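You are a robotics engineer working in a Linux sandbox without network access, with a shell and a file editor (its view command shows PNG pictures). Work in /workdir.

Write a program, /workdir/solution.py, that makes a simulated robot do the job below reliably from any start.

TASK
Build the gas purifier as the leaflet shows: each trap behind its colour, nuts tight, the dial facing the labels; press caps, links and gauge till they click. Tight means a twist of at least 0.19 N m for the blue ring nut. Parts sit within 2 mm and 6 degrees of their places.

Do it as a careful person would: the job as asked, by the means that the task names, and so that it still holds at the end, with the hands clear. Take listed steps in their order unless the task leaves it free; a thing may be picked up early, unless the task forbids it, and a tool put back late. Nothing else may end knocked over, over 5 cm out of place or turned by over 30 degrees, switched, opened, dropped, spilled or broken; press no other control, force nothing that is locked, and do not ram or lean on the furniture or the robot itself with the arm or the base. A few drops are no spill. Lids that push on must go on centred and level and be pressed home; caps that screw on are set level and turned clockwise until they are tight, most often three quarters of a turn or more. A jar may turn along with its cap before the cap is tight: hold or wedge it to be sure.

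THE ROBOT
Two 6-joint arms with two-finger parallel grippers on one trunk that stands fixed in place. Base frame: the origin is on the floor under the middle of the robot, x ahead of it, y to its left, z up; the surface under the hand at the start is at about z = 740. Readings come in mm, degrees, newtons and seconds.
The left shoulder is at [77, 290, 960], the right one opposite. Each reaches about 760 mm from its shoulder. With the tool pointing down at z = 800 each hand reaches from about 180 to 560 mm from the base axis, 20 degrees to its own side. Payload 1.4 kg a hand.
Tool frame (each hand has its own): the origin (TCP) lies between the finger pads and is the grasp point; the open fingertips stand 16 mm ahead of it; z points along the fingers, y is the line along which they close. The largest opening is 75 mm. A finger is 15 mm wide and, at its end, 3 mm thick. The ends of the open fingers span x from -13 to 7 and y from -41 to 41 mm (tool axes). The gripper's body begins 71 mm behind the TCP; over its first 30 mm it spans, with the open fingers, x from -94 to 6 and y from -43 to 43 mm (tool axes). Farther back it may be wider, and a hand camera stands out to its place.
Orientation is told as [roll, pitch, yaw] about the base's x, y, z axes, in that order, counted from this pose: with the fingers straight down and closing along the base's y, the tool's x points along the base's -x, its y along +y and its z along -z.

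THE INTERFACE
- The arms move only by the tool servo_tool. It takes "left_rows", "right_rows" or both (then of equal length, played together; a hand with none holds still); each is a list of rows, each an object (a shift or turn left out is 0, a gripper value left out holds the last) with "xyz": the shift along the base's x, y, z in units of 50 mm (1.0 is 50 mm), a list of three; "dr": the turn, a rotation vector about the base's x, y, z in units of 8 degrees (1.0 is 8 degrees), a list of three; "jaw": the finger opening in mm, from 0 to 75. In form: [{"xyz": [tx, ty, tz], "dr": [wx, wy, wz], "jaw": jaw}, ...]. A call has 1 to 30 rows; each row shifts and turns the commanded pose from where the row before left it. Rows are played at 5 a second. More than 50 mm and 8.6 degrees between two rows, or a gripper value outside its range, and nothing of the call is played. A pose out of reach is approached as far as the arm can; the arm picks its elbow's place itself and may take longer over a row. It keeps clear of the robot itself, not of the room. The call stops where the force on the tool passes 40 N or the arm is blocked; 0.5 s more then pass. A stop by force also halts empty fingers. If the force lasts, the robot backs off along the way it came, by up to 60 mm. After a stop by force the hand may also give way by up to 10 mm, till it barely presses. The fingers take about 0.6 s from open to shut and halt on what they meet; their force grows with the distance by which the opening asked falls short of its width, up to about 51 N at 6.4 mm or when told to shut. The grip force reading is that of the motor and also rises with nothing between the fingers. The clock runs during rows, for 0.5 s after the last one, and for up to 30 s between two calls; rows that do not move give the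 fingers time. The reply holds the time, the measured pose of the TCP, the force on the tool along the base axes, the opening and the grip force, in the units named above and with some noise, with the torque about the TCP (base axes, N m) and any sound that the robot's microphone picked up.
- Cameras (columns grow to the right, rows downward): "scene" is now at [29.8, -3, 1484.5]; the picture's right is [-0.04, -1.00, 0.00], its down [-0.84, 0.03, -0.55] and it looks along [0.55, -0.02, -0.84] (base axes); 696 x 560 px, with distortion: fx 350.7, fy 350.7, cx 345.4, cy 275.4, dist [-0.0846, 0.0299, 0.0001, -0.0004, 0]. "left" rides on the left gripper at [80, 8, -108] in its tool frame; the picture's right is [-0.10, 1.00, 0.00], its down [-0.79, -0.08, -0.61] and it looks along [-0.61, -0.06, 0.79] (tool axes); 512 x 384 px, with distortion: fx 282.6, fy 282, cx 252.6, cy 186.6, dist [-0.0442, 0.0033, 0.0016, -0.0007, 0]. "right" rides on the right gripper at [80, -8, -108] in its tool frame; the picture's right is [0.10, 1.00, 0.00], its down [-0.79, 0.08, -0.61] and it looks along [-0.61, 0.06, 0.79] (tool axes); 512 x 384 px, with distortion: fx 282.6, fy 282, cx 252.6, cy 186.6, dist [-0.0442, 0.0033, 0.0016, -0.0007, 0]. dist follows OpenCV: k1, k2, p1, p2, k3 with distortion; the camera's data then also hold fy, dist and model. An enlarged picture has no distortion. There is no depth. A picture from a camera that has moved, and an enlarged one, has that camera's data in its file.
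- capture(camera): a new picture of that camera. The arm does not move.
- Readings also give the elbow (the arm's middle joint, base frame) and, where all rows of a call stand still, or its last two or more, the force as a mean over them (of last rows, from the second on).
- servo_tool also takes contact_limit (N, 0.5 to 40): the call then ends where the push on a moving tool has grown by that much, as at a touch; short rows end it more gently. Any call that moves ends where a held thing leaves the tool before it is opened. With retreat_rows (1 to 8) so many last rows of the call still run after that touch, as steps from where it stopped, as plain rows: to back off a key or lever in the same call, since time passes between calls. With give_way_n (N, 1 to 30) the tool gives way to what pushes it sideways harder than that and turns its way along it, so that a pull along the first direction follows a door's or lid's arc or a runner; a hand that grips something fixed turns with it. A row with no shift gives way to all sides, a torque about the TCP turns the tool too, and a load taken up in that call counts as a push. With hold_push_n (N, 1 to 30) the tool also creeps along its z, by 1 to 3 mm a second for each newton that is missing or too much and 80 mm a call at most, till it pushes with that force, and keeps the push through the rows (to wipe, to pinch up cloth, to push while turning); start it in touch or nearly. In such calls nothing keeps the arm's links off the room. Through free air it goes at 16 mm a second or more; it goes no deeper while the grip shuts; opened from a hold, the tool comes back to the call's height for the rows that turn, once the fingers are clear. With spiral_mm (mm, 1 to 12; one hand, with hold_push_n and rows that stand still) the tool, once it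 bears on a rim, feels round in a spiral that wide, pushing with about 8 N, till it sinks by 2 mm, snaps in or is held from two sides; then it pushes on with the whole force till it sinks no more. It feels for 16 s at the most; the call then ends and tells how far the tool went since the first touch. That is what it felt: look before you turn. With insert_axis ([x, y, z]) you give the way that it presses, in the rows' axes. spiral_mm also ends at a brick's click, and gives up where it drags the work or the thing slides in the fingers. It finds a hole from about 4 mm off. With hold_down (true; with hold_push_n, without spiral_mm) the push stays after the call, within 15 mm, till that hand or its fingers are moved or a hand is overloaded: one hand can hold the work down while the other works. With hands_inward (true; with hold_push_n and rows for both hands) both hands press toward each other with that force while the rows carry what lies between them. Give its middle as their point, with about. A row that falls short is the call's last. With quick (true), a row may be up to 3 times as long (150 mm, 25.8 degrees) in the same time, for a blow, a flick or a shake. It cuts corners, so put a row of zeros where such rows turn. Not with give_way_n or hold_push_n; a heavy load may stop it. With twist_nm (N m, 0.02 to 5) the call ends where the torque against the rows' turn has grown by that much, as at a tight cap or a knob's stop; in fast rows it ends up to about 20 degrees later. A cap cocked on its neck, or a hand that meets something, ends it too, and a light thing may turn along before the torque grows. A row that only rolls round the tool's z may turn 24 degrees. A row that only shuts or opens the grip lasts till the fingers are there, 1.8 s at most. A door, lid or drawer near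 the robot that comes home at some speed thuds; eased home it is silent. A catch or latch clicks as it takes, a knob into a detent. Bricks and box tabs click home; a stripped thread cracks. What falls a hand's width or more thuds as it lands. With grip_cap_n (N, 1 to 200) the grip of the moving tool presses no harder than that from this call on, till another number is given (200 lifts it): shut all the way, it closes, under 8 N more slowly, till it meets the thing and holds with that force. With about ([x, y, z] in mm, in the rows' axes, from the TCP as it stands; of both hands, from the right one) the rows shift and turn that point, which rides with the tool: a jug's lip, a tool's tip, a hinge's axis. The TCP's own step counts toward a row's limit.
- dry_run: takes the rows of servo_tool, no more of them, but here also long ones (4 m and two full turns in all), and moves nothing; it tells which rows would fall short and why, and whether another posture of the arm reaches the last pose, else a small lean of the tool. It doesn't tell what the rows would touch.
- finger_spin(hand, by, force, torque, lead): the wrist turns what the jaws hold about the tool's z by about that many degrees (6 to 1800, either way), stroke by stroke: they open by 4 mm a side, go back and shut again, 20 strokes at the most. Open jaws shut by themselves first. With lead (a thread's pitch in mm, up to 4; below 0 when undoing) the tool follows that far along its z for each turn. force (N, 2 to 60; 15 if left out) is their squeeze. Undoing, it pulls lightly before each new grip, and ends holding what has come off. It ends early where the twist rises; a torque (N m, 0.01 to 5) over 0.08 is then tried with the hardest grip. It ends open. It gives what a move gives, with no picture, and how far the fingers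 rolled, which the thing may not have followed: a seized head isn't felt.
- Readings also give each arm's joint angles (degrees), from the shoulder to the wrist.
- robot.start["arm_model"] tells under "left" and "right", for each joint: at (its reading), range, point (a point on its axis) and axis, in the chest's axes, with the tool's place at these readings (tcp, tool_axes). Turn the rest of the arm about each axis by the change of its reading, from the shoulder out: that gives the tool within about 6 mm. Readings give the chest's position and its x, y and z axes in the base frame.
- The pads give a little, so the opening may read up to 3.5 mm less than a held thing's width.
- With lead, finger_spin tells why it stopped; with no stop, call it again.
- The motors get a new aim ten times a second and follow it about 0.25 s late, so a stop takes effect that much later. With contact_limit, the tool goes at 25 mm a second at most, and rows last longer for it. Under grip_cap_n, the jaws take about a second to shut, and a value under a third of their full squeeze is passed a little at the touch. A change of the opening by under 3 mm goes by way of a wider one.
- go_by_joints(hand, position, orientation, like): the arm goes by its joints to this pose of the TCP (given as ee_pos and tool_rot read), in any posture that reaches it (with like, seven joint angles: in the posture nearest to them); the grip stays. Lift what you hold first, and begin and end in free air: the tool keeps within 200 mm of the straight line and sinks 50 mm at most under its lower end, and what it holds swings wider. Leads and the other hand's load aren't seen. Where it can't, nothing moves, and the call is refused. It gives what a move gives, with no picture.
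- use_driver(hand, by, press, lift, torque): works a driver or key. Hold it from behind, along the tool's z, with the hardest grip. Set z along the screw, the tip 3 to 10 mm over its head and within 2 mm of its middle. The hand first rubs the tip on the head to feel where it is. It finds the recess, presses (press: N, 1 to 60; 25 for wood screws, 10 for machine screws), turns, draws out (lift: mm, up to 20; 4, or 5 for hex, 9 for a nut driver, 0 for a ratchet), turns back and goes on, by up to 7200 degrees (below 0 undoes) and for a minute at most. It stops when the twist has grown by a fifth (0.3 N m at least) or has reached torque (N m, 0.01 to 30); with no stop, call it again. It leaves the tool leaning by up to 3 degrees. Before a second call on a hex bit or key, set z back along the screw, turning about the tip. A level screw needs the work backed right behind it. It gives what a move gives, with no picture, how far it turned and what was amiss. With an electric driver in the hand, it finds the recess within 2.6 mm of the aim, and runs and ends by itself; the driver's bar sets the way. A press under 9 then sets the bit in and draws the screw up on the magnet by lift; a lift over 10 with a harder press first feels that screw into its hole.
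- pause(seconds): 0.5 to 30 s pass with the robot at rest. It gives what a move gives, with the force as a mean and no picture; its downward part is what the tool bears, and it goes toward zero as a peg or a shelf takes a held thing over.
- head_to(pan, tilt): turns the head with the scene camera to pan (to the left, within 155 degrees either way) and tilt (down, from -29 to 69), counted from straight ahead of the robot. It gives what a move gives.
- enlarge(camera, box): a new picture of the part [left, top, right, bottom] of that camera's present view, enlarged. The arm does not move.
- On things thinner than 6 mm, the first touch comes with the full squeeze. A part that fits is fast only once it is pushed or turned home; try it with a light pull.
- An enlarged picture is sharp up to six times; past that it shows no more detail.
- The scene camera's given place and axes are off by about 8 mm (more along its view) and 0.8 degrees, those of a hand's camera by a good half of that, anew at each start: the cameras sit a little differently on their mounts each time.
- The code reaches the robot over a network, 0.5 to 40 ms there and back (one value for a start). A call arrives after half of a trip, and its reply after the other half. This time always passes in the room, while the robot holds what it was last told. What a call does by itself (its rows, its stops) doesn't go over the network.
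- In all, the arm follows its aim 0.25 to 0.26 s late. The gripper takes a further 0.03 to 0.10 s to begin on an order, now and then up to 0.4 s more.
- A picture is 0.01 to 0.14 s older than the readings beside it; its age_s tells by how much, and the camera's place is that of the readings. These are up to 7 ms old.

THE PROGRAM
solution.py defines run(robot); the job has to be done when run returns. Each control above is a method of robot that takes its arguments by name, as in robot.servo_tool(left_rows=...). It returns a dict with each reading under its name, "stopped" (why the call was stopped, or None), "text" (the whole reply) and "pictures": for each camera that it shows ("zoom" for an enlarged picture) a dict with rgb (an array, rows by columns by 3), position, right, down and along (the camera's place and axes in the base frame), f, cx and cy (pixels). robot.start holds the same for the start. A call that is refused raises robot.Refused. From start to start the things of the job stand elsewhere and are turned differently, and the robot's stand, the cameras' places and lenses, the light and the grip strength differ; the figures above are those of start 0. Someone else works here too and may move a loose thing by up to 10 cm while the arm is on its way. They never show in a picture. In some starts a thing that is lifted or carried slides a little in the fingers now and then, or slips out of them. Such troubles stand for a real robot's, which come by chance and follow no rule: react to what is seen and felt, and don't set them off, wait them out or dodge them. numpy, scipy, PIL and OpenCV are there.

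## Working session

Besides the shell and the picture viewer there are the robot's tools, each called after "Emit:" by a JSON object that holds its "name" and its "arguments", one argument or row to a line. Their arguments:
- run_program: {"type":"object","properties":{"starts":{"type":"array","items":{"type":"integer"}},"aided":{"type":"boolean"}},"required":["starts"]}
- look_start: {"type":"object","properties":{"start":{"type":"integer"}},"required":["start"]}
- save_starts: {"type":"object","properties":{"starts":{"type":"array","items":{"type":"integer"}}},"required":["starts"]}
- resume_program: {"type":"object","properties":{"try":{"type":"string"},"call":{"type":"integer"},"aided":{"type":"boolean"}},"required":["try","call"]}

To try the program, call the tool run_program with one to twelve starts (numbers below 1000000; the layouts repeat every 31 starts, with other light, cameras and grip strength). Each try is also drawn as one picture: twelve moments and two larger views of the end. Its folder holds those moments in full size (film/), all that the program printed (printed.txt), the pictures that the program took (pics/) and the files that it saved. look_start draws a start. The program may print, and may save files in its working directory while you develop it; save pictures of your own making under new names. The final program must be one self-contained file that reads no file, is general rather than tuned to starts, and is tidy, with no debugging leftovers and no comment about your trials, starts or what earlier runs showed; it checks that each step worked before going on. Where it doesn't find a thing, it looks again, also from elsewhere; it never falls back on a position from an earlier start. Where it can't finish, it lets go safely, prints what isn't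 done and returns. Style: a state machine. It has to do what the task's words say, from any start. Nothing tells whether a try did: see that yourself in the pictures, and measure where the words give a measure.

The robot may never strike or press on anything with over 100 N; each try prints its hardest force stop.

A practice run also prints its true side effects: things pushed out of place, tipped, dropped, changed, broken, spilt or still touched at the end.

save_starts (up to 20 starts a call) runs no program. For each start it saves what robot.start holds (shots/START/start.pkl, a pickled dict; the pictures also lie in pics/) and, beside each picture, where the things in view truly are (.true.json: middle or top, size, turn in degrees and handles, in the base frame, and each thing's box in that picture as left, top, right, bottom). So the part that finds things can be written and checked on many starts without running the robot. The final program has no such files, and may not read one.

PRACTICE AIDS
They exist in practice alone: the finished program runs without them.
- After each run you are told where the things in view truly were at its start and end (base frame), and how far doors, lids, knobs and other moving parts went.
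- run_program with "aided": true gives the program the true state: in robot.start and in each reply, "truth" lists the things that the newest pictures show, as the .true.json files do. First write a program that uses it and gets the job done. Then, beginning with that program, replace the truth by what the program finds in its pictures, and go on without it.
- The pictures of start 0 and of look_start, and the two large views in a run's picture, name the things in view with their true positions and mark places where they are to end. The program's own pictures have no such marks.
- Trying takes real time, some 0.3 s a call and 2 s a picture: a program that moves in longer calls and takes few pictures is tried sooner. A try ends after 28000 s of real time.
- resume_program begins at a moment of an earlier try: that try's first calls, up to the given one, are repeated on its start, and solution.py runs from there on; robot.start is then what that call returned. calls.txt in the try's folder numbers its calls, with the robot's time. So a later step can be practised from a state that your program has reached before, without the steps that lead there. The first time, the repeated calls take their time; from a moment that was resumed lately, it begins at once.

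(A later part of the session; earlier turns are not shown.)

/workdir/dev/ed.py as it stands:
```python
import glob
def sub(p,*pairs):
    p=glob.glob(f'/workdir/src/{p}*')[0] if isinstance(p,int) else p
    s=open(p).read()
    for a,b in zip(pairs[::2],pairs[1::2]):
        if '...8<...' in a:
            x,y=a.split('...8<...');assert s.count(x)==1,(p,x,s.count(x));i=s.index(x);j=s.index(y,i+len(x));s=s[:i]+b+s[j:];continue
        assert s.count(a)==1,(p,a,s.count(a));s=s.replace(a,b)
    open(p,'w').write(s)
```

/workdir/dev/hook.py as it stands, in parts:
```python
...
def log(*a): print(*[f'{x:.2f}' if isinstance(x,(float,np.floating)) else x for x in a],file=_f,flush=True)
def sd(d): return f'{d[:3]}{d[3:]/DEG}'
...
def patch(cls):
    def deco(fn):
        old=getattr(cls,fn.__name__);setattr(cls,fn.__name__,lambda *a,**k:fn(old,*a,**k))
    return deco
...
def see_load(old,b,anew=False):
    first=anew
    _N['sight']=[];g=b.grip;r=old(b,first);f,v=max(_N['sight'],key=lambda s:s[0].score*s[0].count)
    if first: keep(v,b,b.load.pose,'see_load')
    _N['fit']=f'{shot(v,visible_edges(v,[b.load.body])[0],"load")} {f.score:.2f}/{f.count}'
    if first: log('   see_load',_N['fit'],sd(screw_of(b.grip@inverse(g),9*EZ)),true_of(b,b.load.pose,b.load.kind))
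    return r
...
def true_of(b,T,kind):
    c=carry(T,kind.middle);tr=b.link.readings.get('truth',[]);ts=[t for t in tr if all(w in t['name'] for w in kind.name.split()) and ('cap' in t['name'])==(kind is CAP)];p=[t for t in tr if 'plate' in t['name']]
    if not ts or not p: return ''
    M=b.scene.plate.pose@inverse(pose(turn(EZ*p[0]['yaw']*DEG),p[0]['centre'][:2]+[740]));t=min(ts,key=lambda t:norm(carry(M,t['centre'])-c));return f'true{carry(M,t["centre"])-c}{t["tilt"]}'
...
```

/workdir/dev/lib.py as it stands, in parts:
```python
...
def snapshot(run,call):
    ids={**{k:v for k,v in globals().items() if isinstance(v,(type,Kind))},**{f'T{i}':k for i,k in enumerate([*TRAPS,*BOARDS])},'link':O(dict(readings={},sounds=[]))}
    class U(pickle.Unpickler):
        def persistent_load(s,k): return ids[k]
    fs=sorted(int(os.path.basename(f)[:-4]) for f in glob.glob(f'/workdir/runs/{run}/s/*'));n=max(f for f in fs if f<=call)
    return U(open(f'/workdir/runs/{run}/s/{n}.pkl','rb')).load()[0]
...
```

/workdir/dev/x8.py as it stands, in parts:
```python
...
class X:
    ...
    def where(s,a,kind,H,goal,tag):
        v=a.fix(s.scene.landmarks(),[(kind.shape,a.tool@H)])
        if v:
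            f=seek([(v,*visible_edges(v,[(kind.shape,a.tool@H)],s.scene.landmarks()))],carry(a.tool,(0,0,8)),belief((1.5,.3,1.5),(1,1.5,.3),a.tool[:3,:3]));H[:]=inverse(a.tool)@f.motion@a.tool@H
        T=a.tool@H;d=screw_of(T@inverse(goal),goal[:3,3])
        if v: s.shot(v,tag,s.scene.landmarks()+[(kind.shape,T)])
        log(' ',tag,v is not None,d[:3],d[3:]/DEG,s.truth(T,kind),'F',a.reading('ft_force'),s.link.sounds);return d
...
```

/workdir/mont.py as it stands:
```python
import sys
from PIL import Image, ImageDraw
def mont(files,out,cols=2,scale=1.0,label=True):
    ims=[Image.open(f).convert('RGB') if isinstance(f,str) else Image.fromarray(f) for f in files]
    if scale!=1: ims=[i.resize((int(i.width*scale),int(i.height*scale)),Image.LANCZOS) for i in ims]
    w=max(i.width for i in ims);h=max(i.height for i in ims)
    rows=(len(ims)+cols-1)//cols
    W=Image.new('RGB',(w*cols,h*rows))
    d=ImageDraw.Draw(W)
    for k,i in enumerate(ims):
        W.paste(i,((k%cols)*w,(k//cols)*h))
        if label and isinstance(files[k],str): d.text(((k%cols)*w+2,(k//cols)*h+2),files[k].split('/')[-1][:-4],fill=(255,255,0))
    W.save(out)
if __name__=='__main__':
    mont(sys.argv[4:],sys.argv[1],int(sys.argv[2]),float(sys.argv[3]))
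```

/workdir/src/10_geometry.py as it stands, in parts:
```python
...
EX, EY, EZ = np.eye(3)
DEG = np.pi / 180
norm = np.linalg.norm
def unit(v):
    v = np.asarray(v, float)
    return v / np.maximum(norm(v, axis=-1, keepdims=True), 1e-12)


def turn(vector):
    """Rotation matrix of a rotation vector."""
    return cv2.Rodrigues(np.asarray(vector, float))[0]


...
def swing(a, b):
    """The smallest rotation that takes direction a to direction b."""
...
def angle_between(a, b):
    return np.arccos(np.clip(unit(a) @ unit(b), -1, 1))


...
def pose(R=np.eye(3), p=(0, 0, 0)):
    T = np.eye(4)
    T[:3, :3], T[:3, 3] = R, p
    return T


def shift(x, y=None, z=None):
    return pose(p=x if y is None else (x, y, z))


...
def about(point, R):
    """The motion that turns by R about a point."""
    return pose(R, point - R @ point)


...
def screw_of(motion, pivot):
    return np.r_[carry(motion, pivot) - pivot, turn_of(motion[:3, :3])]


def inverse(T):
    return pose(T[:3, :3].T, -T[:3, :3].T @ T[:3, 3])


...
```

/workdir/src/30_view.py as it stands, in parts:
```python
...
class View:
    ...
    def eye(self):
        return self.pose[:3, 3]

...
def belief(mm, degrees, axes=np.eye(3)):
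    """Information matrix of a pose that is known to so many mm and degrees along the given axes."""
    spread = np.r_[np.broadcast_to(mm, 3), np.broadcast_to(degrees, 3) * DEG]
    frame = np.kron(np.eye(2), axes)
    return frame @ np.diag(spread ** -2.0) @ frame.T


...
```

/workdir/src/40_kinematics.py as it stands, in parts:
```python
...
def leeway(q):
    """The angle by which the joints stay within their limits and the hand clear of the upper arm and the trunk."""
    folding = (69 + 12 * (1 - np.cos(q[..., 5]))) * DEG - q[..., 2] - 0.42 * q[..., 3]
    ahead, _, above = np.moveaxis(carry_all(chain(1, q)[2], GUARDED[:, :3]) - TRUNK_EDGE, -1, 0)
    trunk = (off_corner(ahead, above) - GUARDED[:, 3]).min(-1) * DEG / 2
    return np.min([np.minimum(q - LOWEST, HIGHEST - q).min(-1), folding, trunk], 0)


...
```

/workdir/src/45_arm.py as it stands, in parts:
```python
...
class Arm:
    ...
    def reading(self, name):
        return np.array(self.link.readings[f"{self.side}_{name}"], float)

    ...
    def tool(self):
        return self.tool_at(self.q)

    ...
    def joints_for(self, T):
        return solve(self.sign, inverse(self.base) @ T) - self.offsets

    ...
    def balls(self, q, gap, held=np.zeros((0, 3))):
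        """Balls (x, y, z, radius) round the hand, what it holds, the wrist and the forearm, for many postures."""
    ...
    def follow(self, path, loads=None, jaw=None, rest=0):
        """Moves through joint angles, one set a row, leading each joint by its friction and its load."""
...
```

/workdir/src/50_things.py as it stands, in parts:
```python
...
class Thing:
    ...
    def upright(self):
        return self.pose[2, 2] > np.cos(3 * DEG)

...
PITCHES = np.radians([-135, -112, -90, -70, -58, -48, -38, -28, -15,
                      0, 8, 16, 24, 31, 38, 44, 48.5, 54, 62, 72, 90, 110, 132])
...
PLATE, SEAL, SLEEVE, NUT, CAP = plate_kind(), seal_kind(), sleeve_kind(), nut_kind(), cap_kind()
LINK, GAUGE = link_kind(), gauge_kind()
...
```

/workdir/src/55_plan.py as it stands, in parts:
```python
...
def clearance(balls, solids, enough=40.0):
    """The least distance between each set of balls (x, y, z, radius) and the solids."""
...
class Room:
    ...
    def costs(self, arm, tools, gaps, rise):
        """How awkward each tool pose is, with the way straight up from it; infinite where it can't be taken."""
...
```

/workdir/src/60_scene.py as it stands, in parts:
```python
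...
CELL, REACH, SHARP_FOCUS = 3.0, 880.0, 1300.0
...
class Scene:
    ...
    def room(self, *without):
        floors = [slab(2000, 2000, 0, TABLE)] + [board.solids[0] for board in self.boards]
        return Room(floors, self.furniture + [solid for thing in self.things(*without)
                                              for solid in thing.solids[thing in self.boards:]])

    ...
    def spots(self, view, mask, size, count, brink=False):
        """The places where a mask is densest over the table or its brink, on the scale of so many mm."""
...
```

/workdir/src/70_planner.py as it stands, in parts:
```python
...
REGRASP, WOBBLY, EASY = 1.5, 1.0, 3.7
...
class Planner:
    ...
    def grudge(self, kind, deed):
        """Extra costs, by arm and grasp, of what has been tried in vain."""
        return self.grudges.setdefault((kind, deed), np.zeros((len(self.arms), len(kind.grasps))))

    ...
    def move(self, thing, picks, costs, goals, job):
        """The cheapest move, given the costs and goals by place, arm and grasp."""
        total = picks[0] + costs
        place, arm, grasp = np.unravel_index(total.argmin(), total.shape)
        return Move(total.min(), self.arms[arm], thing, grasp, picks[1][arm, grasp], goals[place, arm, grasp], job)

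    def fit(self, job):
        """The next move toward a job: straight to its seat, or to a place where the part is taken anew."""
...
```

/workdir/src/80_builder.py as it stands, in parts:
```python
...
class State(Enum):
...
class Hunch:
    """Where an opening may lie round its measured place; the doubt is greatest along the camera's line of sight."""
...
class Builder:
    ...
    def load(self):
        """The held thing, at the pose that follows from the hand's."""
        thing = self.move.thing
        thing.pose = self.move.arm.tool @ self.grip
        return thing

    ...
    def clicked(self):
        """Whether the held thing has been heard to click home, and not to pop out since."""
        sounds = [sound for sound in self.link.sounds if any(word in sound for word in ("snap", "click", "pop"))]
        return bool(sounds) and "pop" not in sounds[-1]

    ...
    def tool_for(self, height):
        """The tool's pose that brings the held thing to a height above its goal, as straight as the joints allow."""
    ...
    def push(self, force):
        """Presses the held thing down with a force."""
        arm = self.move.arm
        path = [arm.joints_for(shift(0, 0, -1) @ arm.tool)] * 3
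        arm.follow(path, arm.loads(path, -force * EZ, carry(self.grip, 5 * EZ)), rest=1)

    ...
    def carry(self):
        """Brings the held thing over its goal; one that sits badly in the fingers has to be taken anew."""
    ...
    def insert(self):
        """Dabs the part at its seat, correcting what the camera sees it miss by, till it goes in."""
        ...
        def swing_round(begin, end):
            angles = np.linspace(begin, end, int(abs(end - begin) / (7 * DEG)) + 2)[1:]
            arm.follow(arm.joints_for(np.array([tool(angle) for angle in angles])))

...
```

```bash
cd /workdir; cat > /tmp/e.py <<'E'
from ed import sub
sub(80,
'''            q = arm.joints_for(self.tool_for(job.release))
            if not seen or clearance(arm.balls(q, arm.gap), room.solids) < (0.5 if job.kind is SEAL else -2):
''','''            T = self.tool_for(job.release)
            free = clearance(arm.balls(arm.joints_for(T), arm.gap), room.solids)
            if not seen or tilt(T @ self.grip) > 4 * DEG or free < (0.5 if job.kind is SEAL else -2):
''',
'''        """Presses the held thing down with a force."""
        arm = self.move.arm
        path = [arm.joints_for(shift(0, 0, -1) @ arm.tool)] * 3
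''','''        """Presses the held thing down with a force, and sets it upright about its foot."""
        arm, T = self.move.arm, self.load.pose
        path = [arm.joints_for(shift(0, 0, -1) @ about(carry(T, 5 * EZ), swing(T[:3, 2], EZ)) @ arm.tool)] * 3
''',
'''        for force in (3, 5, 7, 9, 12, 15, 18, 20):
            self.push(force)
            if self.clicked():
                return State.RELEASE
''','''        for force in (3, 5, 7, 9, 11, 13, 15, 17):
            self.push(force)
            if self.clicked():
                return State.RELEASE
            self.see_load()
''',
'''            if job.clicks and self.clicked():
                return State.RELEASE
            miss = self.miss()
''','''            miss = self.miss()
            if job.clicks and self.clicked():
                return State.PRESS if norm(miss[3:5]) > 1.8 * DEG else State.RELEASE
''',
'''    REACH, STEP = 4.5, 0.25
...8<...

class Builder''','''    REACH, STEP = 4.5, 0.25

    def __init__(self, sight, scale):
        ticks = np.arange(-self.REACH, self.REACH + 0.01, self.STEP)
        self.spots, self.scale = np.stack(np.meshgrid(ticks, ticks), -1), scale
        spread = 0.75 ** 2 * np.eye(2) + (1.8 / scale) ** 2 * np.outer(sight[:2], sight[:2])
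        self.chance = np.exp(-0.5 * np.sum(self.spots @ np.linalg.inv(spread) * self.spots, -1))

    def rule_out(self, spot):
        self.chance *= 1 - 0.8 * np.exp(-np.sum((self.spots - spot / self.scale) ** 2, -1))

    def best(self):
        return self.scale * self.spots.reshape(-1, 2)[cv2.GaussianBlur(self.chance, (0, 0), 0.8 / self.STEP).argmax()]
''',
'''        tilt = 0.3 if thing.lean < 2 * DEG else 2.5
        prior = belief((3, 3, 1.2), (tilt, tilt, 5))''','''        lean = 0.3 if thing.lean < 2 * DEG else 2.5
        prior = belief((3, 3, 1.2), (lean, lean, 5))''')
E
PYTHONPATH=dev python3 /tmp/e.py; grep -n "angle_between\|wrap(" src/*; for r in runs/041_* runs/039_* runs/03[5-8]_*; do ./L ${r##*/} | awk -v r=${r##*/} '/^MOVE/{m=$2" "$3" "$4" "$5} /^INSERT/{f=1;n=-1;c=$2;next} /^[A-Z]/{if(f&&n>=7)print r,c,m,n;f=0} f&&/^ miss/{n++}' ; done; W=140 ./R 041_start146 0 9999 30 | awk '/^MOVE nut/{f=1} /^MOVE cap/{f=0} f' | grep -A19 INSERT | grep -B1 -A1 miss| head -40
```

```text
src/10_geometry.py:44:def angle_between(a, b):
src/10_geometry.py:48:def wrap(angle):
041_start146 c1122 nut right cost3.4 g10 17
041_start153 c517 sleeve left cost7.0 g6 9
039_start103 c401 orange trap left cost2.4 8
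039_start96 c316 orange trap left cost0.0 20
039_start96 c394 orange trap left cost1.8 20
038_start64 c459 gauge left cost1.9 g194 20
038_start64 c538 gauge left cost3.3 g194 7
INSERT c515
 miss [-4.7 1.3 82.1][-0.8 0.5 0.6] #113 0.61/197 F [2.4 0.7 0] true[0.1 1.1 -0.1]1
 miss [0.4 -1.7 72.8][-0.5 0.5 0.1] #114 0.63/182 F [1 1.5 -1] true[0 1.1 0.2]1
 #116 check 0.61/193 [0.2 0.3 -0.1][0.1 0.1 -0]
--
INSERT c818
 miss [-2.4 0.7 84.4][-0.4 0.3 0.4] #127 0.57/215 F [0.3 0.3 -0.1] true[-0.6 0.3 -0.4]0
 miss [0.1 -0.5 71.7][-0.4 0.4 0.3] #128 0.60/197 F [2.2 0.5 0] true[-1.1 0.5 0.3]1
 #130 check 0.60/195 [0.3 0.4 0.2][0.2 -0.1 -0]
--
INSERT c1122
 miss [-1.6 1 84.3][0.2 -0.1 0.4] #141 0.51/230 F [-0.2 0.1 -0.6] true[-2.3 1.1 0.7]1
 miss [0.8 0.8 81.2][0.7 0.8 0.2] #142 0.53/231 F [0.9 0.7 5.3] true[-0.9 1.3 0.8]1
 miss [0.1 3.1 80.9][1.2 -0 0.5] #143 0.52/230 F [0 1.1 5.6] true[-1 1.1 0.1]1
 miss [-0.3 -1.1 81.2][1 -0.3 0.2] #144 0.51/220 F [0.6 0.7 6.2] true[-0.7 1.3 0.8]0
 miss [1.1 2 81.1][1.4 -0.4 0.2] #145 0.52/230 F [1.3 1.5 4.7] true[-0.9 2.3 -0.1]1
 miss [-0.3 -1.1 81.4][1 -0.4 0.4] #146 0.51/222 F [0 0.8 6] true[-0.6 2.3 0.6]0
 miss [0.3 0.3 81.4][1 -0.5 0.1] #147 0.51/224 F [1.2 0.5 7.2] true[-0.2 1.8 0.6]0
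 miss [-0.2 -0.2 80.4][1.2 -1 -0.1] #148 0.53/224 F [-0.2 0.8 6.6] true[-0.6 2.5 1.6]1
 miss [-0.6 -0.6 80.3][1.1 -1 0.1] #149 0.53/218 F [1.4 0.6 6.8] true[-0.2 1.8 1.7]1
 miss [-1 -0.9 80][1.7 -1.5 0.1] #150 0.53/216 F [0.1 -0.3 6.6] true[-0.7 2.2 2]1
 miss [-0 0.2 79.8][0.8 -0.7 0.2] #151 0.54/221 F [0.6 2.4 7.1] true[0.2 1.9 2.2]0
 miss [0.6 0.4 79.4][1.2 -0.5 0.2] #152 0.54/221 F [1.3 1.2 8] true[-0.5 2.7 2.6]0
 miss [0.8 1.2 78.7][0.8 -0.9 0.5] #153 0.56/219 F [0.5 0.1 5.4] true[-0.6 1.9 3.3]1
 miss [12.2 9.2 89.3][5.9 -8.5 -0.2] #154 0.51/225 F [1.7 0.8 6.6] true[0.3 1.5 1.8]8
 miss [-8.1 -5.5 93.1][1.2 -2.1 0.2] #155 0.52/234 F [0.8 0.7 10.8] true[0.4 1.8 2.9]1
 miss [-1.3 -1.3 91.4][4.5 -5.6 0.2] #156 0.56/242 F [1.9 0.8 10.6] true[0.1 2 2.7]6
 miss [-2.7 -2.6 81.4][-0.3 -0.2 0.6] #157 0.55/240 F [2.7 2.1 3.3] true[-0.3 1.7 0.6]1
 miss [0.8 -1.3 74][-0.1 -0.2 0.2] #158 0.53/235 F [2 3 0.4] true[0.2 0.3 0]1
SETBACK INSERT the right arm is held back gap54.5
--
SET_DOWN c1208
 miss [-2.2 0.5 5.6][-0.3 0 0.6] #163 0.54/249 F [-0.1 -0.5 0.8] true[-1.2 -0.1 1.4]1
 miss [0.9 -1.6 -0.9][-0.2 0.1 0.3] #164 0.54/249 F [-0.3 -0.1 3.3] true[-1.4 0 0.9]1
MOVE nut left cost3.4 g10 [261 -102 749] p8>8 seat [341 2 772] 
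--
INSERT c1242
 miss [0 2.2 84.1][0.4 0.7 -0.1] #170 0.52/231 F [1.3 0.4 -0.1] true[-0.1 0.8 0.9]1
 miss [-1.1 -0.9 73.7][0 0.5 -0.1] #171 0.54/210 F [0.4 0 0.2] true[-1 1 0.3]1
 #173 check 0.60/192 [0.7 -0 0.1][-0.4 -0.5 0]
```

```bash
cd /workdir; cat > /tmp/e.py <<'E'
from ed import sub
sub(10,'''def angle_between(a, b):
    return np.arccos(np.clip(unit(a) @ unit(b), -1, 1))


def wrap(angle):
    return (angle + np.pi) % (2 * np.pi) - np.pi
''','''def tilt(T):
    """By how much a pose leans from upright."""
    return np.arccos(np.clip(T[2, 2], -1, 1))
''')
sub(80,
'''        hunch = Hunch(unit(self.load.middle - (arm.tool @ arm.mount)[:3, 3]))
''','''        hunch = Hunch(unit(self.load.middle - (arm.tool @ arm.mount)[:3, 3]), 1 if job.kind in (SEAL, LINK, GAUGE) else 1.7)
''',
'''                    if norm(thing.middle - seated.middle) < 4 and thing.pose[2, 2] > np.cos(6 * DEG) and not job.clicks:
''','''                    if not job.clicks and job.sits(norm(thing.middle - seated.middle), tilt(thing.pose)):
''',
'''        if not job.clicks and (fit.score < 0.2 or off[2] > 4 or norm(off[3:]) > 8 * DEG):
''','''        if not (job.clicks or fit.score > 0.2 and job.sits(off[2], norm(off[3:]))):
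''')
sub(70,'''        return self.kind in (CAP, LINK, GAUGE)
''','''        return self.kind in (CAP, LINK, GAUGE)

    def sits(self, distance, lean):
        """Whether a part that is seen so far off its seat counts as seated; a seal shows little in its socket."""
        return max(distance / 4, lean / (7 * DEG)) < (1.7 if self.kind is SEAL else 1)
''')
sub(50,'''    places = [(45 + 28 * np.cos(pitch), pitch, 0.0) for pitch in PITCHES] + [(79, pitch * DEG, 1.0) for pitch in (62, 70, 74)]
''','''    """Grasps across a tube; dearer where the hand's camera would look right along it."""
    places = [(45 + 28 * np.cos(pitch), pitch, 2.0 * (abs(pitch + 38 * DEG) < 5 * DEG)) for pitch in PITCHES]
    places += [(79, pitch * DEG, 1.0) for pitch in (62, 70, 74)]
''',
'''        return self.pose[2, 2] > np.cos(3 * DEG)
''','''        return tilt(self.pose) < 3 * DEG
''')
E
PYTHONPATH=dev python3 /tmp/e.py; W=150 ./R 041_start153 0 330 2 | grep -A12 'MOVE seal' | grep -v '^ gap' | tail -42; W=130 ./R 041_start129 0 9999 1 | awk '/^MOVE gauge/{f=1} f' | grep 'MOVE\|SETB\|+gauge'
```

```text
MOVE seal left cost5.5 g6 [447 344 757] p16>16 seat [563 106 768] 
 #19 approach 0.76/134 [-0.1 0.1 0.2][0 0 -0]
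 see_load #20 0.65/111 [-0.4 -0.3 -0.5][-3.2 -0.8 0.1] true[-1.1 2.5 -1.5]4
INSERT c121
 miss [-2.4 1 12.6][0.4 0.6 0.8] #21 0.64/112 F [-0.9 -0.7 0] true[-0.2 0.4 -0.1]1
 miss [1.6 -0.8 9.3][0 -0 0.7] #22 0.65/112 F [0.6 1 2.9] true[-0.1 0.4 0.2]0
 #25 check 0.70/67 [0.1 0.2 -0.7][0 -0 0]
MOVE seal left cost4.7 g4 [445 420 757] p0>0 seat [479 102 768] 
 #28 approach 0.73/134 [0.2 -0.5 0.1][-0.1 -0 0]
 see_load #29 0.58/109 [2.2 0.4 -0.5][2.5 -0.3 -0] true[2.1 2.7 -0.7]3
INSERT c160
 miss [-1.2 2.2 13][0.2 0.4 0.1] #30 0.57/113 F [0.6 0 0.2] true[0.6 -0.2 -0.5]0
 miss [-0.3 -0.5 8.2][-0.1 0.3 -0.1] #31 0.59/108 F [1.5 -0.8 3.6] true[0.8 -0.5 -0.7]0
 #33 check 0.64/76 [0 -0.2 -0.7][-0.4 -0 0]
MOVE seal left cost4.9 g4 [443 496 757] p0>0 seat [395 98 768] 
 #36 approach 0.70/135 [-0.4 0.4 -0][0.1 -0 -0]
 see_load #37 0.59/113 [-2.8 0.5 -0.2][2 0.1 0.2] true[0.7 2.7 1.6]2
INSERT c196
 miss [-0.3 -0.3 13.3][-0.4 0.1 -0.5] #38 0.61/109 F [0.9 0.8 -0.2] true[-0.2 -0.3 1.2]0
 miss [-0.1 -0.8 8.1][-0.1 0.1 -0.2] #39 0.61/104 F [0.2 0 2.3] true[-0.5 -0.8 1.4]0
 #41 check 0.60/74 [0.2 -0.1 4.5][3.8 4.6 -0]
SETBACK CHECK the seal does not sit at its seat gap47.0
 plate 0.77 MISSING seal #42
INSPECT c220
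 plate 0.77 -seal(0.19) MISSING seal #44
SEARCH c233
MOVE gauge right cost4.1 g31 [728 -280 759] p44>15 seat [360 73 762] 
 plate 0.63 -gauge(0.01) +gauge[738 -347 752]/90(0.49) #183
MOVE gauge right cost-2.0 g0 [738 -347 752] p40>90 table [688 -319 752] 
 plate 0.63 -gauge(0.01) +gauge[706 -343 752]/90(0.48) #187
MOVE gauge right cost18.8 g51 [706 -343 752] p42>55 table [360 -260 740] 
SETBACK SET_DOWN the gauge does not get to its place gap39.0
MOVE gauge right cost15.7 g51 [361 -260 786] p42>55 table [360 -140 740] 
SETBACK SET_DOWN the gauge does not get down to the table gap39.0
MOVE gauge right cost16.4 g51 [361 -140 778] p42>55 table [360 -340 740] 
SETBACK SET_DOWN the gauge does not get down to the table gap39.0
MOVE gauge right cost17.1 g51 [358 -340 778] p42>55 table [440 -180 748] 
SETBACK SET_DOWN the gauge does not get down to the table gap39.0
MOVE gauge right cost18.0 g51 [440 -180 785] p42>55 table [440 -340 748] 
 plate 0.63 -gauge(0.01) +gauge[434 -378 758]/104(0.44) #231
MOVE gauge right cost8.7 g163 [434 -378 758] p17>0 table [462 -282 759] 
MOVE gauge right cost6.9 g154 [440 -261 759] p42>49 seat [360 73 762] 
```

```bash
cd /workdir; cat > /tmp/e.py <<'E'
from ed import sub
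sub(70,'''        costs[[Thing(kind, T).on_pins for T in poses]] += WOBBLY * np.where(kind.widths > 30, 4, 1)
        return costs + self.grudge(kind, "put"), inverse(up) @ tools @ np.linalg.inv(kind.grasps)
''','''        grudge = self.grudge(kind, "put")
        costs[[Thing(kind, T).on_pins for T in poses]] += WOBBLY * np.where(kind.widths > 30, 4, 1) + 3 * grudge
        return costs + grudge, inverse(up) @ tools @ np.linalg.inv(kind.grasps)
''','''            if best and best.thing.upright:
''','''            if best and best.thing.upright and not self.carried:
''')
E
PYTHONPATH=dev python3 /tmp/e.py; ls runs/041_start153/s | sort -n | tr '\n' ' '; cat > dev/x_t.py <<'E'
@patch(Arm)
def open(old,a,gap):
    b=_N['b']
    if _N['state']=='tighten' and gap==0:
        m=b.move;T=shift(0,0,m.thing.pose[2,3]-m.goal[2,3])@m.tool
        log('    t',sd(screw_of(a.tool@inverse(T),T[:3,3])),(a.q-a.joints_for(T))/DEG,a.q/DEG,a.reading('ft_force'),true_of(b,m.thing.pose,NUT))
    old(a,gap)
    if _N['state']=='tighten' and gap==0: log('      shut',sd(screw_of(a.tool@inverse(T),T[:3,3])),a.gap,a.reading('ft_force'))
from builtins import open
E
```

```text
14.pkl 73.pkl 98.pkl 117.pkl 137.pkl 156.pkl 173.pkl 192.pkl 211.pkl 224.pkl 292.pkl 305.pkl 373.pkl 386.pkl 405.pkl 422.pkl 441.pkl 458.pkl 477.pkl 494.pkl 513.pkl 552.pkl 561.pkl 579.pkl 598.pkl 616.pkl 635.pkl 653.pkl 672.pkl 690.pkl 721.pkl 772.pkl 940.pkl 976.pkl 1009.pkl 1177.pkl 1204.pkl 1221.pkl 1241.pkl 1259.pkl 1457.pkl 1575.pkl 1594.pkl 1612.pkl 1797.pkl 1816.pkl 1830.pkl 1849.pkl 1870.pkl 1889.pkl 1903.pkl 1922.pkl 1940.pkl 1960.pkl 1974.pkl 1993.pkl 2008.pkl 2028.pkl 2043.pkl 2059.pkl 2079.pkl 2093.pkl 2113.pkl 2127.pkl 2147.pkl 2168.pkl 2188.pkl 2207.pkl 2227.pkl 2245.pkl 
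```

```bash
cd /workdir; ./mk "$(cat dev/x_t.py)
STOP=lambda b:b.setbacks>1 or b.moves>3; RESUME='/workdir/runs/041_start153/s/690.pkl'"
```

```text
(no output)
```

Emit:
{"name": "resume_program", "arguments": {
  "try": "041_start153",
  "call": 690,
  "aided": true
}}

```text
start 153: the program ran to its end; ended at 864 s after 139 calls; force stops 0; side effects: none; picture: runs/042_start153/film.png
truly, at the start (base frame, mm): purifier plate middle [532.0, 133.0, 763.0], turned -16.0 degrees; seal disc middle [453.0, 481.0, 757.0], turned -90.0 degrees; orange moisture trap middle [540.0, 312.0, 793.0], turned 135.0 degrees; clear guard sleeve middle [363.0, 369.0, 785.0], turned 136.0 degrees; seal disc middle [453.0, 405.0, 757.0], turned -90.0 degrees; green oxygen trap middle [530.0, 504.0, 793.0], turned 10.0 degrees; clear guard sleeve middle [613.0, 405.0, 793.0], turned -90.0 degrees; seal disc middle [453.0, 329.0, 757.0], turned -90.0 degrees; black hydrocarbon trap middle [535.0, 434.0, 793.0], turned 110.0 degrees; clear guard sleeve middle [613.0, 329.0, 793.0], turned -90.0 degrees; blue ring nut middle [457.0, -129.0, 757.0], turned -90.0 degrees; sleeve cap middle [667.0, -214.0, 751.0], turned -27.0 degrees; blue ring nut middle [457.0, -205.0, 757.0], turned -90.0 degrees; sleeve cap middle [533.0, -360.0, 747.0], turned 99.0 degrees; blue ring nut middle [457.0, -281.0, 757.0], turned -90.0 degrees; sleeve cap middle [691.0, -301.0, 747.0], turned 171.0 degrees
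truly, at the end (base frame, mm): purifier plate middle [481.0, 60.0, 763.0], turned 1.0 degrees; orange moisture trap middle [396.0, 84.0, 818.0], turned 159.0 degrees; clear guard sleeve middle [565.0, 87.0, 823.0], turned 156.0 degrees; green oxygen trap middle [480.0, 86.0, 818.0], turned -88.0 degrees; clear guard sleeve middle [479.0, 86.0, 823.0], turned -128.0 degrees; black hydrocarbon trap middle [565.0, 88.0, 818.0], turned 71.0 degrees; clear guard sleeve middle [396.0, 85.0, 823.0], turned -118.0 degrees; blue ring nut middle [564.0, 88.0, 780.0], turned 72.0 degrees; sleeve cap middle [667.0, -214.0, 751.0], turned -27.0 degrees; blue ring nut middle [457.0, -205.0, 757.0], turned -90.0 degrees; sleeve cap middle [533.0, -360.0, 747.0], turned 99.0 degrees; blue ring nut middle [457.0, -281.0, 757.0], turned -90.0 degrees; sleeve cap middle [691.0, -301.0, 747.0], turned 171.0 degrees; copper link middle [614.0, -366.0, 760.0], turned 11.0 degrees; copper link middle [536.0, -73.0, 750.0], turned 88.0 degrees; pressure gauge middle [660.0, -96.0, 771.0], turned 107.0 degrees
```

```bash
cd /workdir; ./L 042_start153 | cut -c1-170 | grep -v '^\(LOOK\|CHOOSE\)' | head -60
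```

```text
 plate 0.62 #1
MOVE nut left cost6.6 g6 [562. 106. 781.] p38>38 seat [562. 106. 769.] stroke20
TIGHTEN c702 t726
 #2 absorb 0.58/2032 [0.2 -2.4 1.9][-0.4 0.1 -0.1]
 #3 absorb 0.64/1488 [-0.4 0.1 -0.6][0.1 0. -0.1]
 t [-0.3 0.4 -0.7][0.1 0.1 -0.2] [0. 0.2 -0.2 0.3 0. 0.3] [-9.6 57.3 -12.3 28.1 -35.2 -110.3] [3.7 0.3 -0.3] true[0.5 0.5 0.]0
 shut [0.7 0.4 -1.1][0. -0.2 0.4] 54.80 [2.9 0.7 -0.1]
 t [-11.9 2.7 -12.2][1.2 3.2 -0.6] [-0. 1. -0.1 3. 0.6 0.9] [-9.7 58.1 -12.2 30.8 -34.6 -109.7] [0.6 0.4 -0.1] true[0.5 0.5 0.1]0
 shut [1.5 -2.2 3.3][-0.6 0.4 0.5] 54.10 [2.8 0.5 1.7]
 t [-17.5 1.1 -16.2][1.1 4.7 -1.] [-0.2 1.4 -0.1 4. 0.3 1.1] [-9.9 58.6 -12.2 31.9 -34.9 -109.5] [-0.3 1. -2.6] true[-0.5 0.5 0.1]0
 shut [2.1 -3.1 6.1][-1.2 0.1 0.3] 54.60 [2.3 -0.1 0.8]
 t [-16.4 2.2 -16.][1. 4.7 -0.6] [-0.1 1.4 0. 3.7 0.3 0.7] [-9.7 58.5 -12.1 31.6 -34.9 -109.9] [0.9 -0.3 -1.5] true[-0.5 0.5 0.2]0
 shut [1.7 -3. 4.8][-0.9 0.6 0.6] 54.40 [3.1 0.4 1.7]
 t [-13.6 1.6 -12.4][1. 3.8 -0.9] [-0.1 1.2 -0.5 3.9 0.3 1.1] [-9.7 58.4 -12.7 31.7 -34.9 -109.5] [0.1 -0.1 -0.1] true[-0.5 0.5 0.3]0
 shut [1.4 -2.2 5.][-0.8 -0.3 0.2] 55.30 [0.6 -0.3 0.1]
 t [-1. -0.3 -2.][-0. 0.8 -0.3] [-0. 0.7 -1. 1.3 -0.2 0.3] [-9.7 57.8 -13.1 29.1 -35.4 -110.2] [0. -0.3 0.1] true[-0.5 0.5 0.3]0
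 shut [2.4 -5.4 12.8][-1.9 -1.2 -0.6] 34.70 [1.1 -0.3 2.7]
SETBACK TIGHTEN the fingers missed the nut gap34.7
RECOVER c736 t766
 plate 0.61 #4
MOVE nut left cost6.8 g7 [563. 106. 781.] p28>28 seat [563. 106. 769.] stroke20
TIGHTEN c748 t774
 #5 absorb 0.56/2310 [0.7 -0.4 1.5][0. 0. -0.1]
 #6 absorb 0.61/1646 [0.4 0.4 -1.8][0.2 0.2 0.2]
 t [0.5 0.1 -0.7][-0.1 0.1 0.1] [0. 0.3 -0.3 0.2 -0.1 -0.] [-12. 57.3 -18.4 37.3 -25.5 -111.1] [3.1 0.4 0.1] true[-0.5 0.5 0.3]0
 shut [-0.2 0.3 -1.6][-0.1 0.1 0.3] 54.60 [1.9 0.3 0.1]
 t [-14. 2.7 -12.7][1.7 3.8 -0.5] [-0.2 1.1 -0.2 3.4 0.9 0.5] [-12.3 58.1 -18.3 40.5 -24.5 -110.6] [1.2 0.7 -0.7] true[-0.5 0.5 0.4]0
 shut [0.9 -2.1 5.][-0.3 0.2 0.6] 55.00 [0.8 0.2 1.3]
 t [-14.8 1.6 -12.2][1.2 3.7 -0.6] [-0.2 0.9 0.2 2.9 0.4 0.5] [-12.3 57.9 -17.8 40. -25. -110.6] [0.7 0. -0.9] true[-0.5 0.5 0.4]0
 shut [0.8 -3.8 6.4][-0.7 0.3 0.6] 54.20 [2.3 0.3 2.8]
 t [-11.4 3.1 -10.4][1.1 3.1 -0.5] [0. 0.9 -0.2 2.7 0.5 0.7] [-12.1 57.9 -18.2 39.8 -24.9 -110.4] [1.2 -0.2 -0.9] true[-0.5 0.5 0.5]0
 shut [0.5 -1.7 4.7][-0.3 0.2 0.7] 54.40 [1.3 -0.2 1.1]
 t [-11.6 2.1 -11.][1.3 3.1 -0.7] [-0.2 1.1 -0.5 3. 0.7 0.7] [-12.2 58.1 -18.5 40. -24.7 -110.4] [2.2 0.3 -1.1] true[-0.5 0.5 0.6]0
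 shut [0.9 -2.9 4.][-0.5 0.1 -0.] 55.10 [2. 0.7 2.1]
 t [-11.1 2.6 -10.4][1.1 3.1 -0.7] [-0. 1.1 -0.5 3. 0.4 0.8] [-12.1 58.1 -18.5 40. -24.9 -110.3] [1.3 -0.3 -1.7] true[-0.5 0.5 -0.4]0
 shut [1.2 -3. 5.9][-0.3 0. 0.5] 54.00 [0.6 -0.5 0.9]
 t [-11.4 2.9 -10.1][1. 3.1 -0.5] [-0. 0.9 -0.1 2.7 0.4 0.6] [-12.1 57.9 -18.1 39.7 -25. -110.5] [1.1 -0.8 -2.2] true[-0.5 0.5 -0.3]0
 shut [0.9 -2.4 5.3][-0.4 0.2 0.5] 54.70 [1.4 -1. 1.8]
 t [-10.1 1.3 -8.9][0.9 2.8 -0.4] [-0.1 0.9 -0.3 2.5 0.3 0.4] [-12.2 57.9 -18.3 39.5 -25. -110.7] [0.3 0.3 0.8] true[-0.5 0.5 -0.2]0
 shut [0.8 -2.6 4.4][-0.4 0. 0.] 55.30 [2.4 -1.4 0.7]
 t [-12.7 1.6 -10.8][1.1 3.1 -0.6] [-0.2 0.8 0.3 2.4 0.5 0.5] [-12.3 57.8 -17.7 39.5 -24.9 -110.6] [1.6 0. -1.5] true[-0.5 0.5 -0.2]0
 shut [1.6 -3.1 5.2][-0.6 -0.1 0.6] 54.50 [1.3 -0.1 1.8]
 t [-16.2 1.2 -14.7][1.5 4.2 -0.7] [-0.4 1.3 -0.1 3.5 0.6 0.5] [-12.4 58.4 -18.1 40.5 -24.7 -110.6] [0.2 -0.4 -1.8] true[-0.5 0.5 -0.1]0
 shut [1.8 -3.4 6.3][-0.4 0.3 0.8] 54.60 [2.6 -0.2 1.1]
 t [-13.4 1.5 -11.1][1.4 3.5 -0.9] [-0.3 1.1 -0.4 3.4 0.6 0.8] [-12.3 58.1 -18.4 40.4 -24.7 -110.3] [0.6 -0.5 -0.9] true[-0.5 0.5 -0.1]0
 shut [0.9 -2.9 1.2][-0.5 -0.3 0.4] 55.10 [2.8 -0.2 -0.3]
 t [-15.5 2. -14.][1.4 4. -0.8] [-0.2 1.3 -0.2 3.5 0.6 0.8] [-12.3 58.4 -18.2 40.5 -24.8 -110.3] [1. 0.1 -2.5] true[-0.5 0.5 0.]0
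 shut [1.5 -3.5 6.9][-0.6 -0.2 0.7] 54.30 [2.1 -0.2 1.4]
 t [-1.3 -0.8 -1.3][0. 0.8 -0.4] [-0.1 0.7 -1.1 1.4 -0.2 0.3] [-12.1 57.7 -19.1 38.3 -25.5 -110.8] [2.5 0.1 0.7] true[-0.5 0.5 0.1]0
 shut [1.8 -5.9 12.6][-1.4 -0.9 -0.5] 34.50 [0.9 1.1 3.7]
SETBACK TIGHTEN the fingers missed the nut gap34.5
RECOVER c817 t856
 plate 0.62 #7
END cpu 3.54 MB 183
```

```bash
cd /workdir; cat dev/q.py; grep -n "" runs/042_start153/calls.txt | sed -n '712,736p' | cut -c1-420
```

```text
import sys;sys.path.insert(0,'/workdir/dev')
from lib import *
def qs(run,a,b_,side):
    b=snapshot(run,a);arm=[x for x in b.arms if x.side==side][0];last=0
    for c,f in zooms(run).items():
        if a<=c<b_:
            T=cam_of(f[:-4]+'.json')
            if T[2,3]>1400 or norm(T-last)<.2: continue
            last=T;T=T@inverse(arm.given_mount);print(c,(solve(arm.sign,T)/DEG).round(1),T[:3,3].round(1))
if __name__=='__main__': qs(sys.argv[1],int(sys.argv[2]),int(sys.argv[3]),sys.argv[4])
712:712 739.6 s servo_tool
713:713 740.5 s servo_tool
714:714 741.6 s servo_tool
715:715 742.8 s servo_tool
716:716 743.9 s servo_tool
717:717 744.8 s servo_tool
718:718 745.7 s servo_tool
719:719 746.8 s servo_tool
720:720 747.9 s servo_tool
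721:721 749.5 s servo_tool
722:722 750.5 s servo_tool
723:723 751.4 s servo_tool
724:724 752.5 s servo_tool
725:725 753.6 s servo_tool
726:726 754.7 s servo_tool
727:727 755.6 s servo_tool
728:728 756.6 s servo_tool
729:729 757.7 s servo_tool
730:730 758.9 s servo_tool
731:731 760.9 s servo_tool
732:732 761.8 s servo_tool
733:733 762.7 s servo_tool
734:734 763.9 s servo_tool
735:735 765.0 s servo_tool
736:736 766.3 s servo_tool
```

```bash
cd /workdir; cat > /tmp/t.py <<'E'
import sys;sys.path.insert(0,'/workdir/dev')
from lib import *
for c in (721,772):
    b=snapshot('041_start153',c);m=b.move;a=m.arm
    for ang in (0,5,10,15,20):
        T=about(m.thing.middle,turn(-ang*DEG*EZ))@m.tool;q=a.joints_for(T);print(ang,(q/DEG).round(1),leeway(q)/DEG)
E
python3 /tmp/t.py; sed -n 705,712p runs/042_start153/calls.txt
```

```text
0 [  -9.7   57.5  -12.2   27.5  -35.3 -110.6] 7.383671344193989
5 [  -9.3   61.   -19.7   35.4  -36.3 -104. ] 13.978406460605248
10 [ -9.   65.3 -28.5  43.9 -37.  -97.4] 20.553629584442017
15 [ -8.9  70.5 -39.3  53.4 -37.4 -90.9] 20.720830542368486
20 [ -8.9  78.1 -54.8  65.2 -37.3 -84.6] 5.242543073202918
0 [ -12.1   57.2  -17.7   36.6  -25.4 -111. ] 6.953782191383662
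5 [ -11.7   60.4  -24.2   42.5  -26.2 -105.1] 12.909942312029052
10 [-11.5  64.1 -31.7  49.  -26.8 -99.2] 18.812845478259973
15 [-11.3  68.6 -40.8  56.3 -27.2 -93.4] 19.18673878170146
20 [-11.3  74.8 -53.2  65.2 -27.2 -87.6] 6.777195718309383
705 732.4 s servo_tool
706 732.4 s enlarge
707 734.9 s servo_tool
708 734.9 s enlarge
709 736.5 s servo_tool
710 737.4 s servo_tool
711 738.5 s servo_tool
712 739.6 s servo_tool
```

```bash
cd /workdir; cat > /tmp/e.py <<'E'
from ed import sub
sub(80,'''        def swing_round(begin, end):
            angles = np.linspace(begin, end, int(abs(end - begin) / (7 * DEG)) + 2)[1:]
            arm.follow(arm.joints_for(np.array([tool(angle) for angle in angles])))
''','''        def swing_round(begin, end):
            turns = np.abs(arm.joints_for(tool(end)) - arm.joints_for(tool(begin)))
            angles = np.linspace(begin, end, int(max(abs(end - begin) / 7, *turns[:4] / 5) / DEG) + 2)[1:]
            arm.follow(arm.joints_for(np.array([tool(angle) for angle in angles])), rest=int(end < begin))
''')
E
PYTHONPATH=dev python3 /tmp/e.py; ./mk "$(cat dev/x_t.py)
STOP=lambda b:b.setbacks>0 or b.moves>2; RESUME='/workdir/runs/041_start153/s/690.pkl'"
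```

```text
(no output)
```

Emit:
{"name": "resume_program", "arguments": {
  "try": "041_start153",
  "call": 690,
  "aided": true
}}

```text
start 153: the program ran to its end; ended at 1264 s after 365 calls; force stops 0; side effects: none; picture: runs/043_start153/film.png
truly, at the start (base frame, mm): purifier plate middle [532.0, 133.0, 763.0], turned -16.0 degrees; seal disc middle [453.0, 481.0, 757.0], turned -90.0 degrees; orange moisture trap middle [540.0, 312.0, 793.0], turned 135.0 degrees; clear guard sleeve middle [363.0, 369.0, 785.0], turned 136.0 degrees; seal disc middle [453.0, 405.0, 757.0], turned -90.0 degrees; green oxygen trap middle [530.0, 504.0, 793.0], turned 10.0 degrees; clear guard sleeve middle [613.0, 405.0, 793.0], turned -90.0 degrees; seal disc middle [453.0, 329.0, 757.0], turned -90.0 degrees; black hydrocarbon trap middle [535.0, 434.0, 793.0], turned 110.0 degrees; clear guard sleeve middle [613.0, 329.0, 793.0], turned -90.0 degrees; blue ring nut middle [457.0, -129.0, 757.0], turned -90.0 degrees; sleeve cap middle [667.0, -214.0, 751.0], turned -27.0 degrees; blue ring nut middle [457.0, -205.0, 757.0], turned -90.0 degrees; sleeve cap middle [533.0, -360.0, 747.0], turned 99.0 degrees; blue ring nut middle [457.0, -281.0, 757.0], turned -90.0 degrees; sleeve cap middle [691.0, -301.0, 747.0], turned 171.0 degrees
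truly, at the end (base frame, mm): purifier plate middle [480.0, 60.0, 763.0], turned 2.0 degrees; orange moisture trap middle [395.0, 84.0, 818.0], turned 159.0 degrees; clear guard sleeve middle [564.0, 88.0, 823.0], turned 146.0 degrees; green oxygen trap middle [479.0, 86.0, 818.0], turned -88.0 degrees; clear guard sleeve middle [479.0, 86.0, 823.0], turned -127.0 degrees; black hydrocarbon trap middle [564.0, 88.0, 818.0], turned 70.0 degrees; clear guard sleeve middle [395.0, 85.0, 823.0], turned -118.0 degrees; blue ring nut middle [564.0, 89.0, 776.0], turned -60.0 degrees; sleeve cap middle [667.0, -214.0, 751.0], turned -27.0 degrees; blue ring nut middle [514.0, -233.0, 757.0], turned -91.0 degrees; sleeve cap middle [533.0, -360.0, 747.0], turned 99.0 degrees; blue ring nut middle [457.0, -281.0, 757.0], turned -90.0 degrees; sleeve cap middle [691.0, -301.0, 747.0], turned 171.0 degrees; copper link middle [614.0, -366.0, 760.0], turned 11.0 degrees; copper link middle [536.0, -73.0, 750.0], turned 88.0 degrees; pressure gauge middle [660.0, -96.0, 771.0], turned 107.0 degrees
```

```bash
cd /workdir; ./L 043_start153 | grep -v '^\(LOOK\|CHOOSE\)' | awk '/^ t /{if(n++%6)next} /^ shut/{if(k++%6)next} {print}'| cut -c1-100 | head -50
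```

```text
 plate 0.61 #1
MOVE nut left cost6.6 g6 [562. 106. 781.] p38>38 seat [562. 106. 769.] stroke20
TIGHTEN c702 t726
 #2 absorb 0.57/2038 [0.1 -2.3 3.][-0.4 -0. -0.1]
 #3 absorb 0.66/1460 [-0.1 -0.3 -1.8][0.1 0.2 -0.1]
 t [-1.9 -0.3 -2.4][-0.3 0.3 -0.2] [0. 0.3 0.2 -0.1 -0.4 0.2] [-9.7 57.5 -12.1 27.8 -35.5 -110.5] [1
 shut [0.5 -0.1 -2.9][0.2 -0.2 0.1] 55.20 [2. 1.1 -0.1]
 t [-1.2 -1. -3.4][0.1 0.7 -0.3] [-0.1 0.7 -0.7 0.8 -0. 0.2] [-9.8 58. -13. 28.7 -35.2 -110.5] [0.3 
 shut [0.4 -0.7 -3.6][0.1 0.2 0.5] 54.90 [0.8 0. 0.]
 t [-1. -1. -4.2][-0.1 0.3 -0.] [-0.1 0.5 0.1 -0.5 -0.2 -0.1] [-9.8 57.8 -12.2 27.4 -35.4 -110.8] [3
 shut [0.6 -0.8 -3.8][0.1 -0.2 0.2] 54.60 [1.2 0.3 0.]
 t [-1.4 -1.2 -4.7][-0.1 0.5 -0.] [-0.1 0.6 -0. -0.2 -0.1 -0.2] [-9.8 57.9 -12.3 27.6 -35.3 -110.8] 
 shut [0.6 -0.5 -5.1][0.2 0.1 0.5] 54.80 [0.5 0.2 -0.5]
 t [-0.5 -0.9 -4.9][-0. 0.3 0.1] [-0.1 0.7 -0.1 -0.4 -0. -0.3] [-9.8 58.1 -12.4 27.3 -35.2 -110.9] [
 shut [0.6 -0.7 -4.5][0.2 0.1 0.4] 54.80 [1.9 0.7 0.2]
 turned 450.00 true[-0. 0.1 -0.1]0
 plate 0.62 #4
MOVE nut left cost6.7 g6 [562. 106. 779.] p38>38 seat [562. 106. 769.] stroke20
TIGHTEN c870 t992
 #5 absorb 0.57/2031 [0.1 0.8 1.4][-0.1 -0.1 0.1]
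 #6 absorb 0.63/1541 [0.3 1.6 -1.5][0.1 0.2 0.2]
 t [-0.9 -0. -2.7][-0.1 0.2 0.] [0. 0.3 0.1 -0.2 -0.1 -0.] [-9.4 57.6 -11.9 27.3 -35.4 -110.6] [1.6 
 shut [-0.5 0.3 -2.7][-0. 0.2 0.1] 55.00 [0.5 -0.1 -1.]
 t [-1.1 0.5 -1.8][-0.1 0.4 -0.] [0.1 0.3 -0. 0.2 -0.2 0.1] [-9.3 57.6 -12. 27.7 -35.5 -110.5] [1.1 
 shut [-1. 0.5 -1.8][-0. 0.4 -0.] 54.70 [0.8 1. 0.2]
 t [-0.9 0.7 -3.1][0.2 0.3 -0.1] [0. 0.4 -0.1 0.2 0.1 0.2] [-9.3 57.8 -12.1 27.7 -35.2 -110.4] [2.5 
 shut [-0.8 0.8 -3.1][0.2 0.3 -0.1] 54.20 [0.1 0. -0.4]
 t [-1.6 1. -4.1][0.1 0.6 -0.1] [0.1 0.6 -0.2 0.5 0. 0.3] [-9.3 58. -12.2 27.8 -35.2 -110.3] [0.7 0.
 shut [-0.7 1. -3.2][0.1 0.3 0.2] 54.20 [-0.2 0.4 0.2]
 t [0.2 1.5 -2.7][0.5 0.4 -0.2] [0.1 0.6 -0.9 1. 0.3 0.5] [-9.3 58.1 -12.9 28.3 -34.9 -110.1] [1.7 0
 shut [-0.7 1.1 -2.9][0.4 0.4 0.1] 55.10 [0.3 0.9 0.6]
 turned 884.00 true[1. 0.1 -1.3]0
 plate 0.62 #7
MOVE nut right cost4.6 g13 [462. -189. 757.] p31>31 seat [478. 102. 772.] 
APPROACH c1038 t1250
 #8 absorb 0.41/2414 [-0.9 0. -1.7][0.2 -0.1 0.2]
 #9 approach 0.04/239 [5.7 4.5 1.3][0. 0. -0.]
SETBACK APPROACH the nut is not where it was gap71.9
RECOVER c1044 t1257
 plate 0.62 +nut[519. -216. 757.]/0(0.67) #10
END cpu 5.66 MB 183
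```

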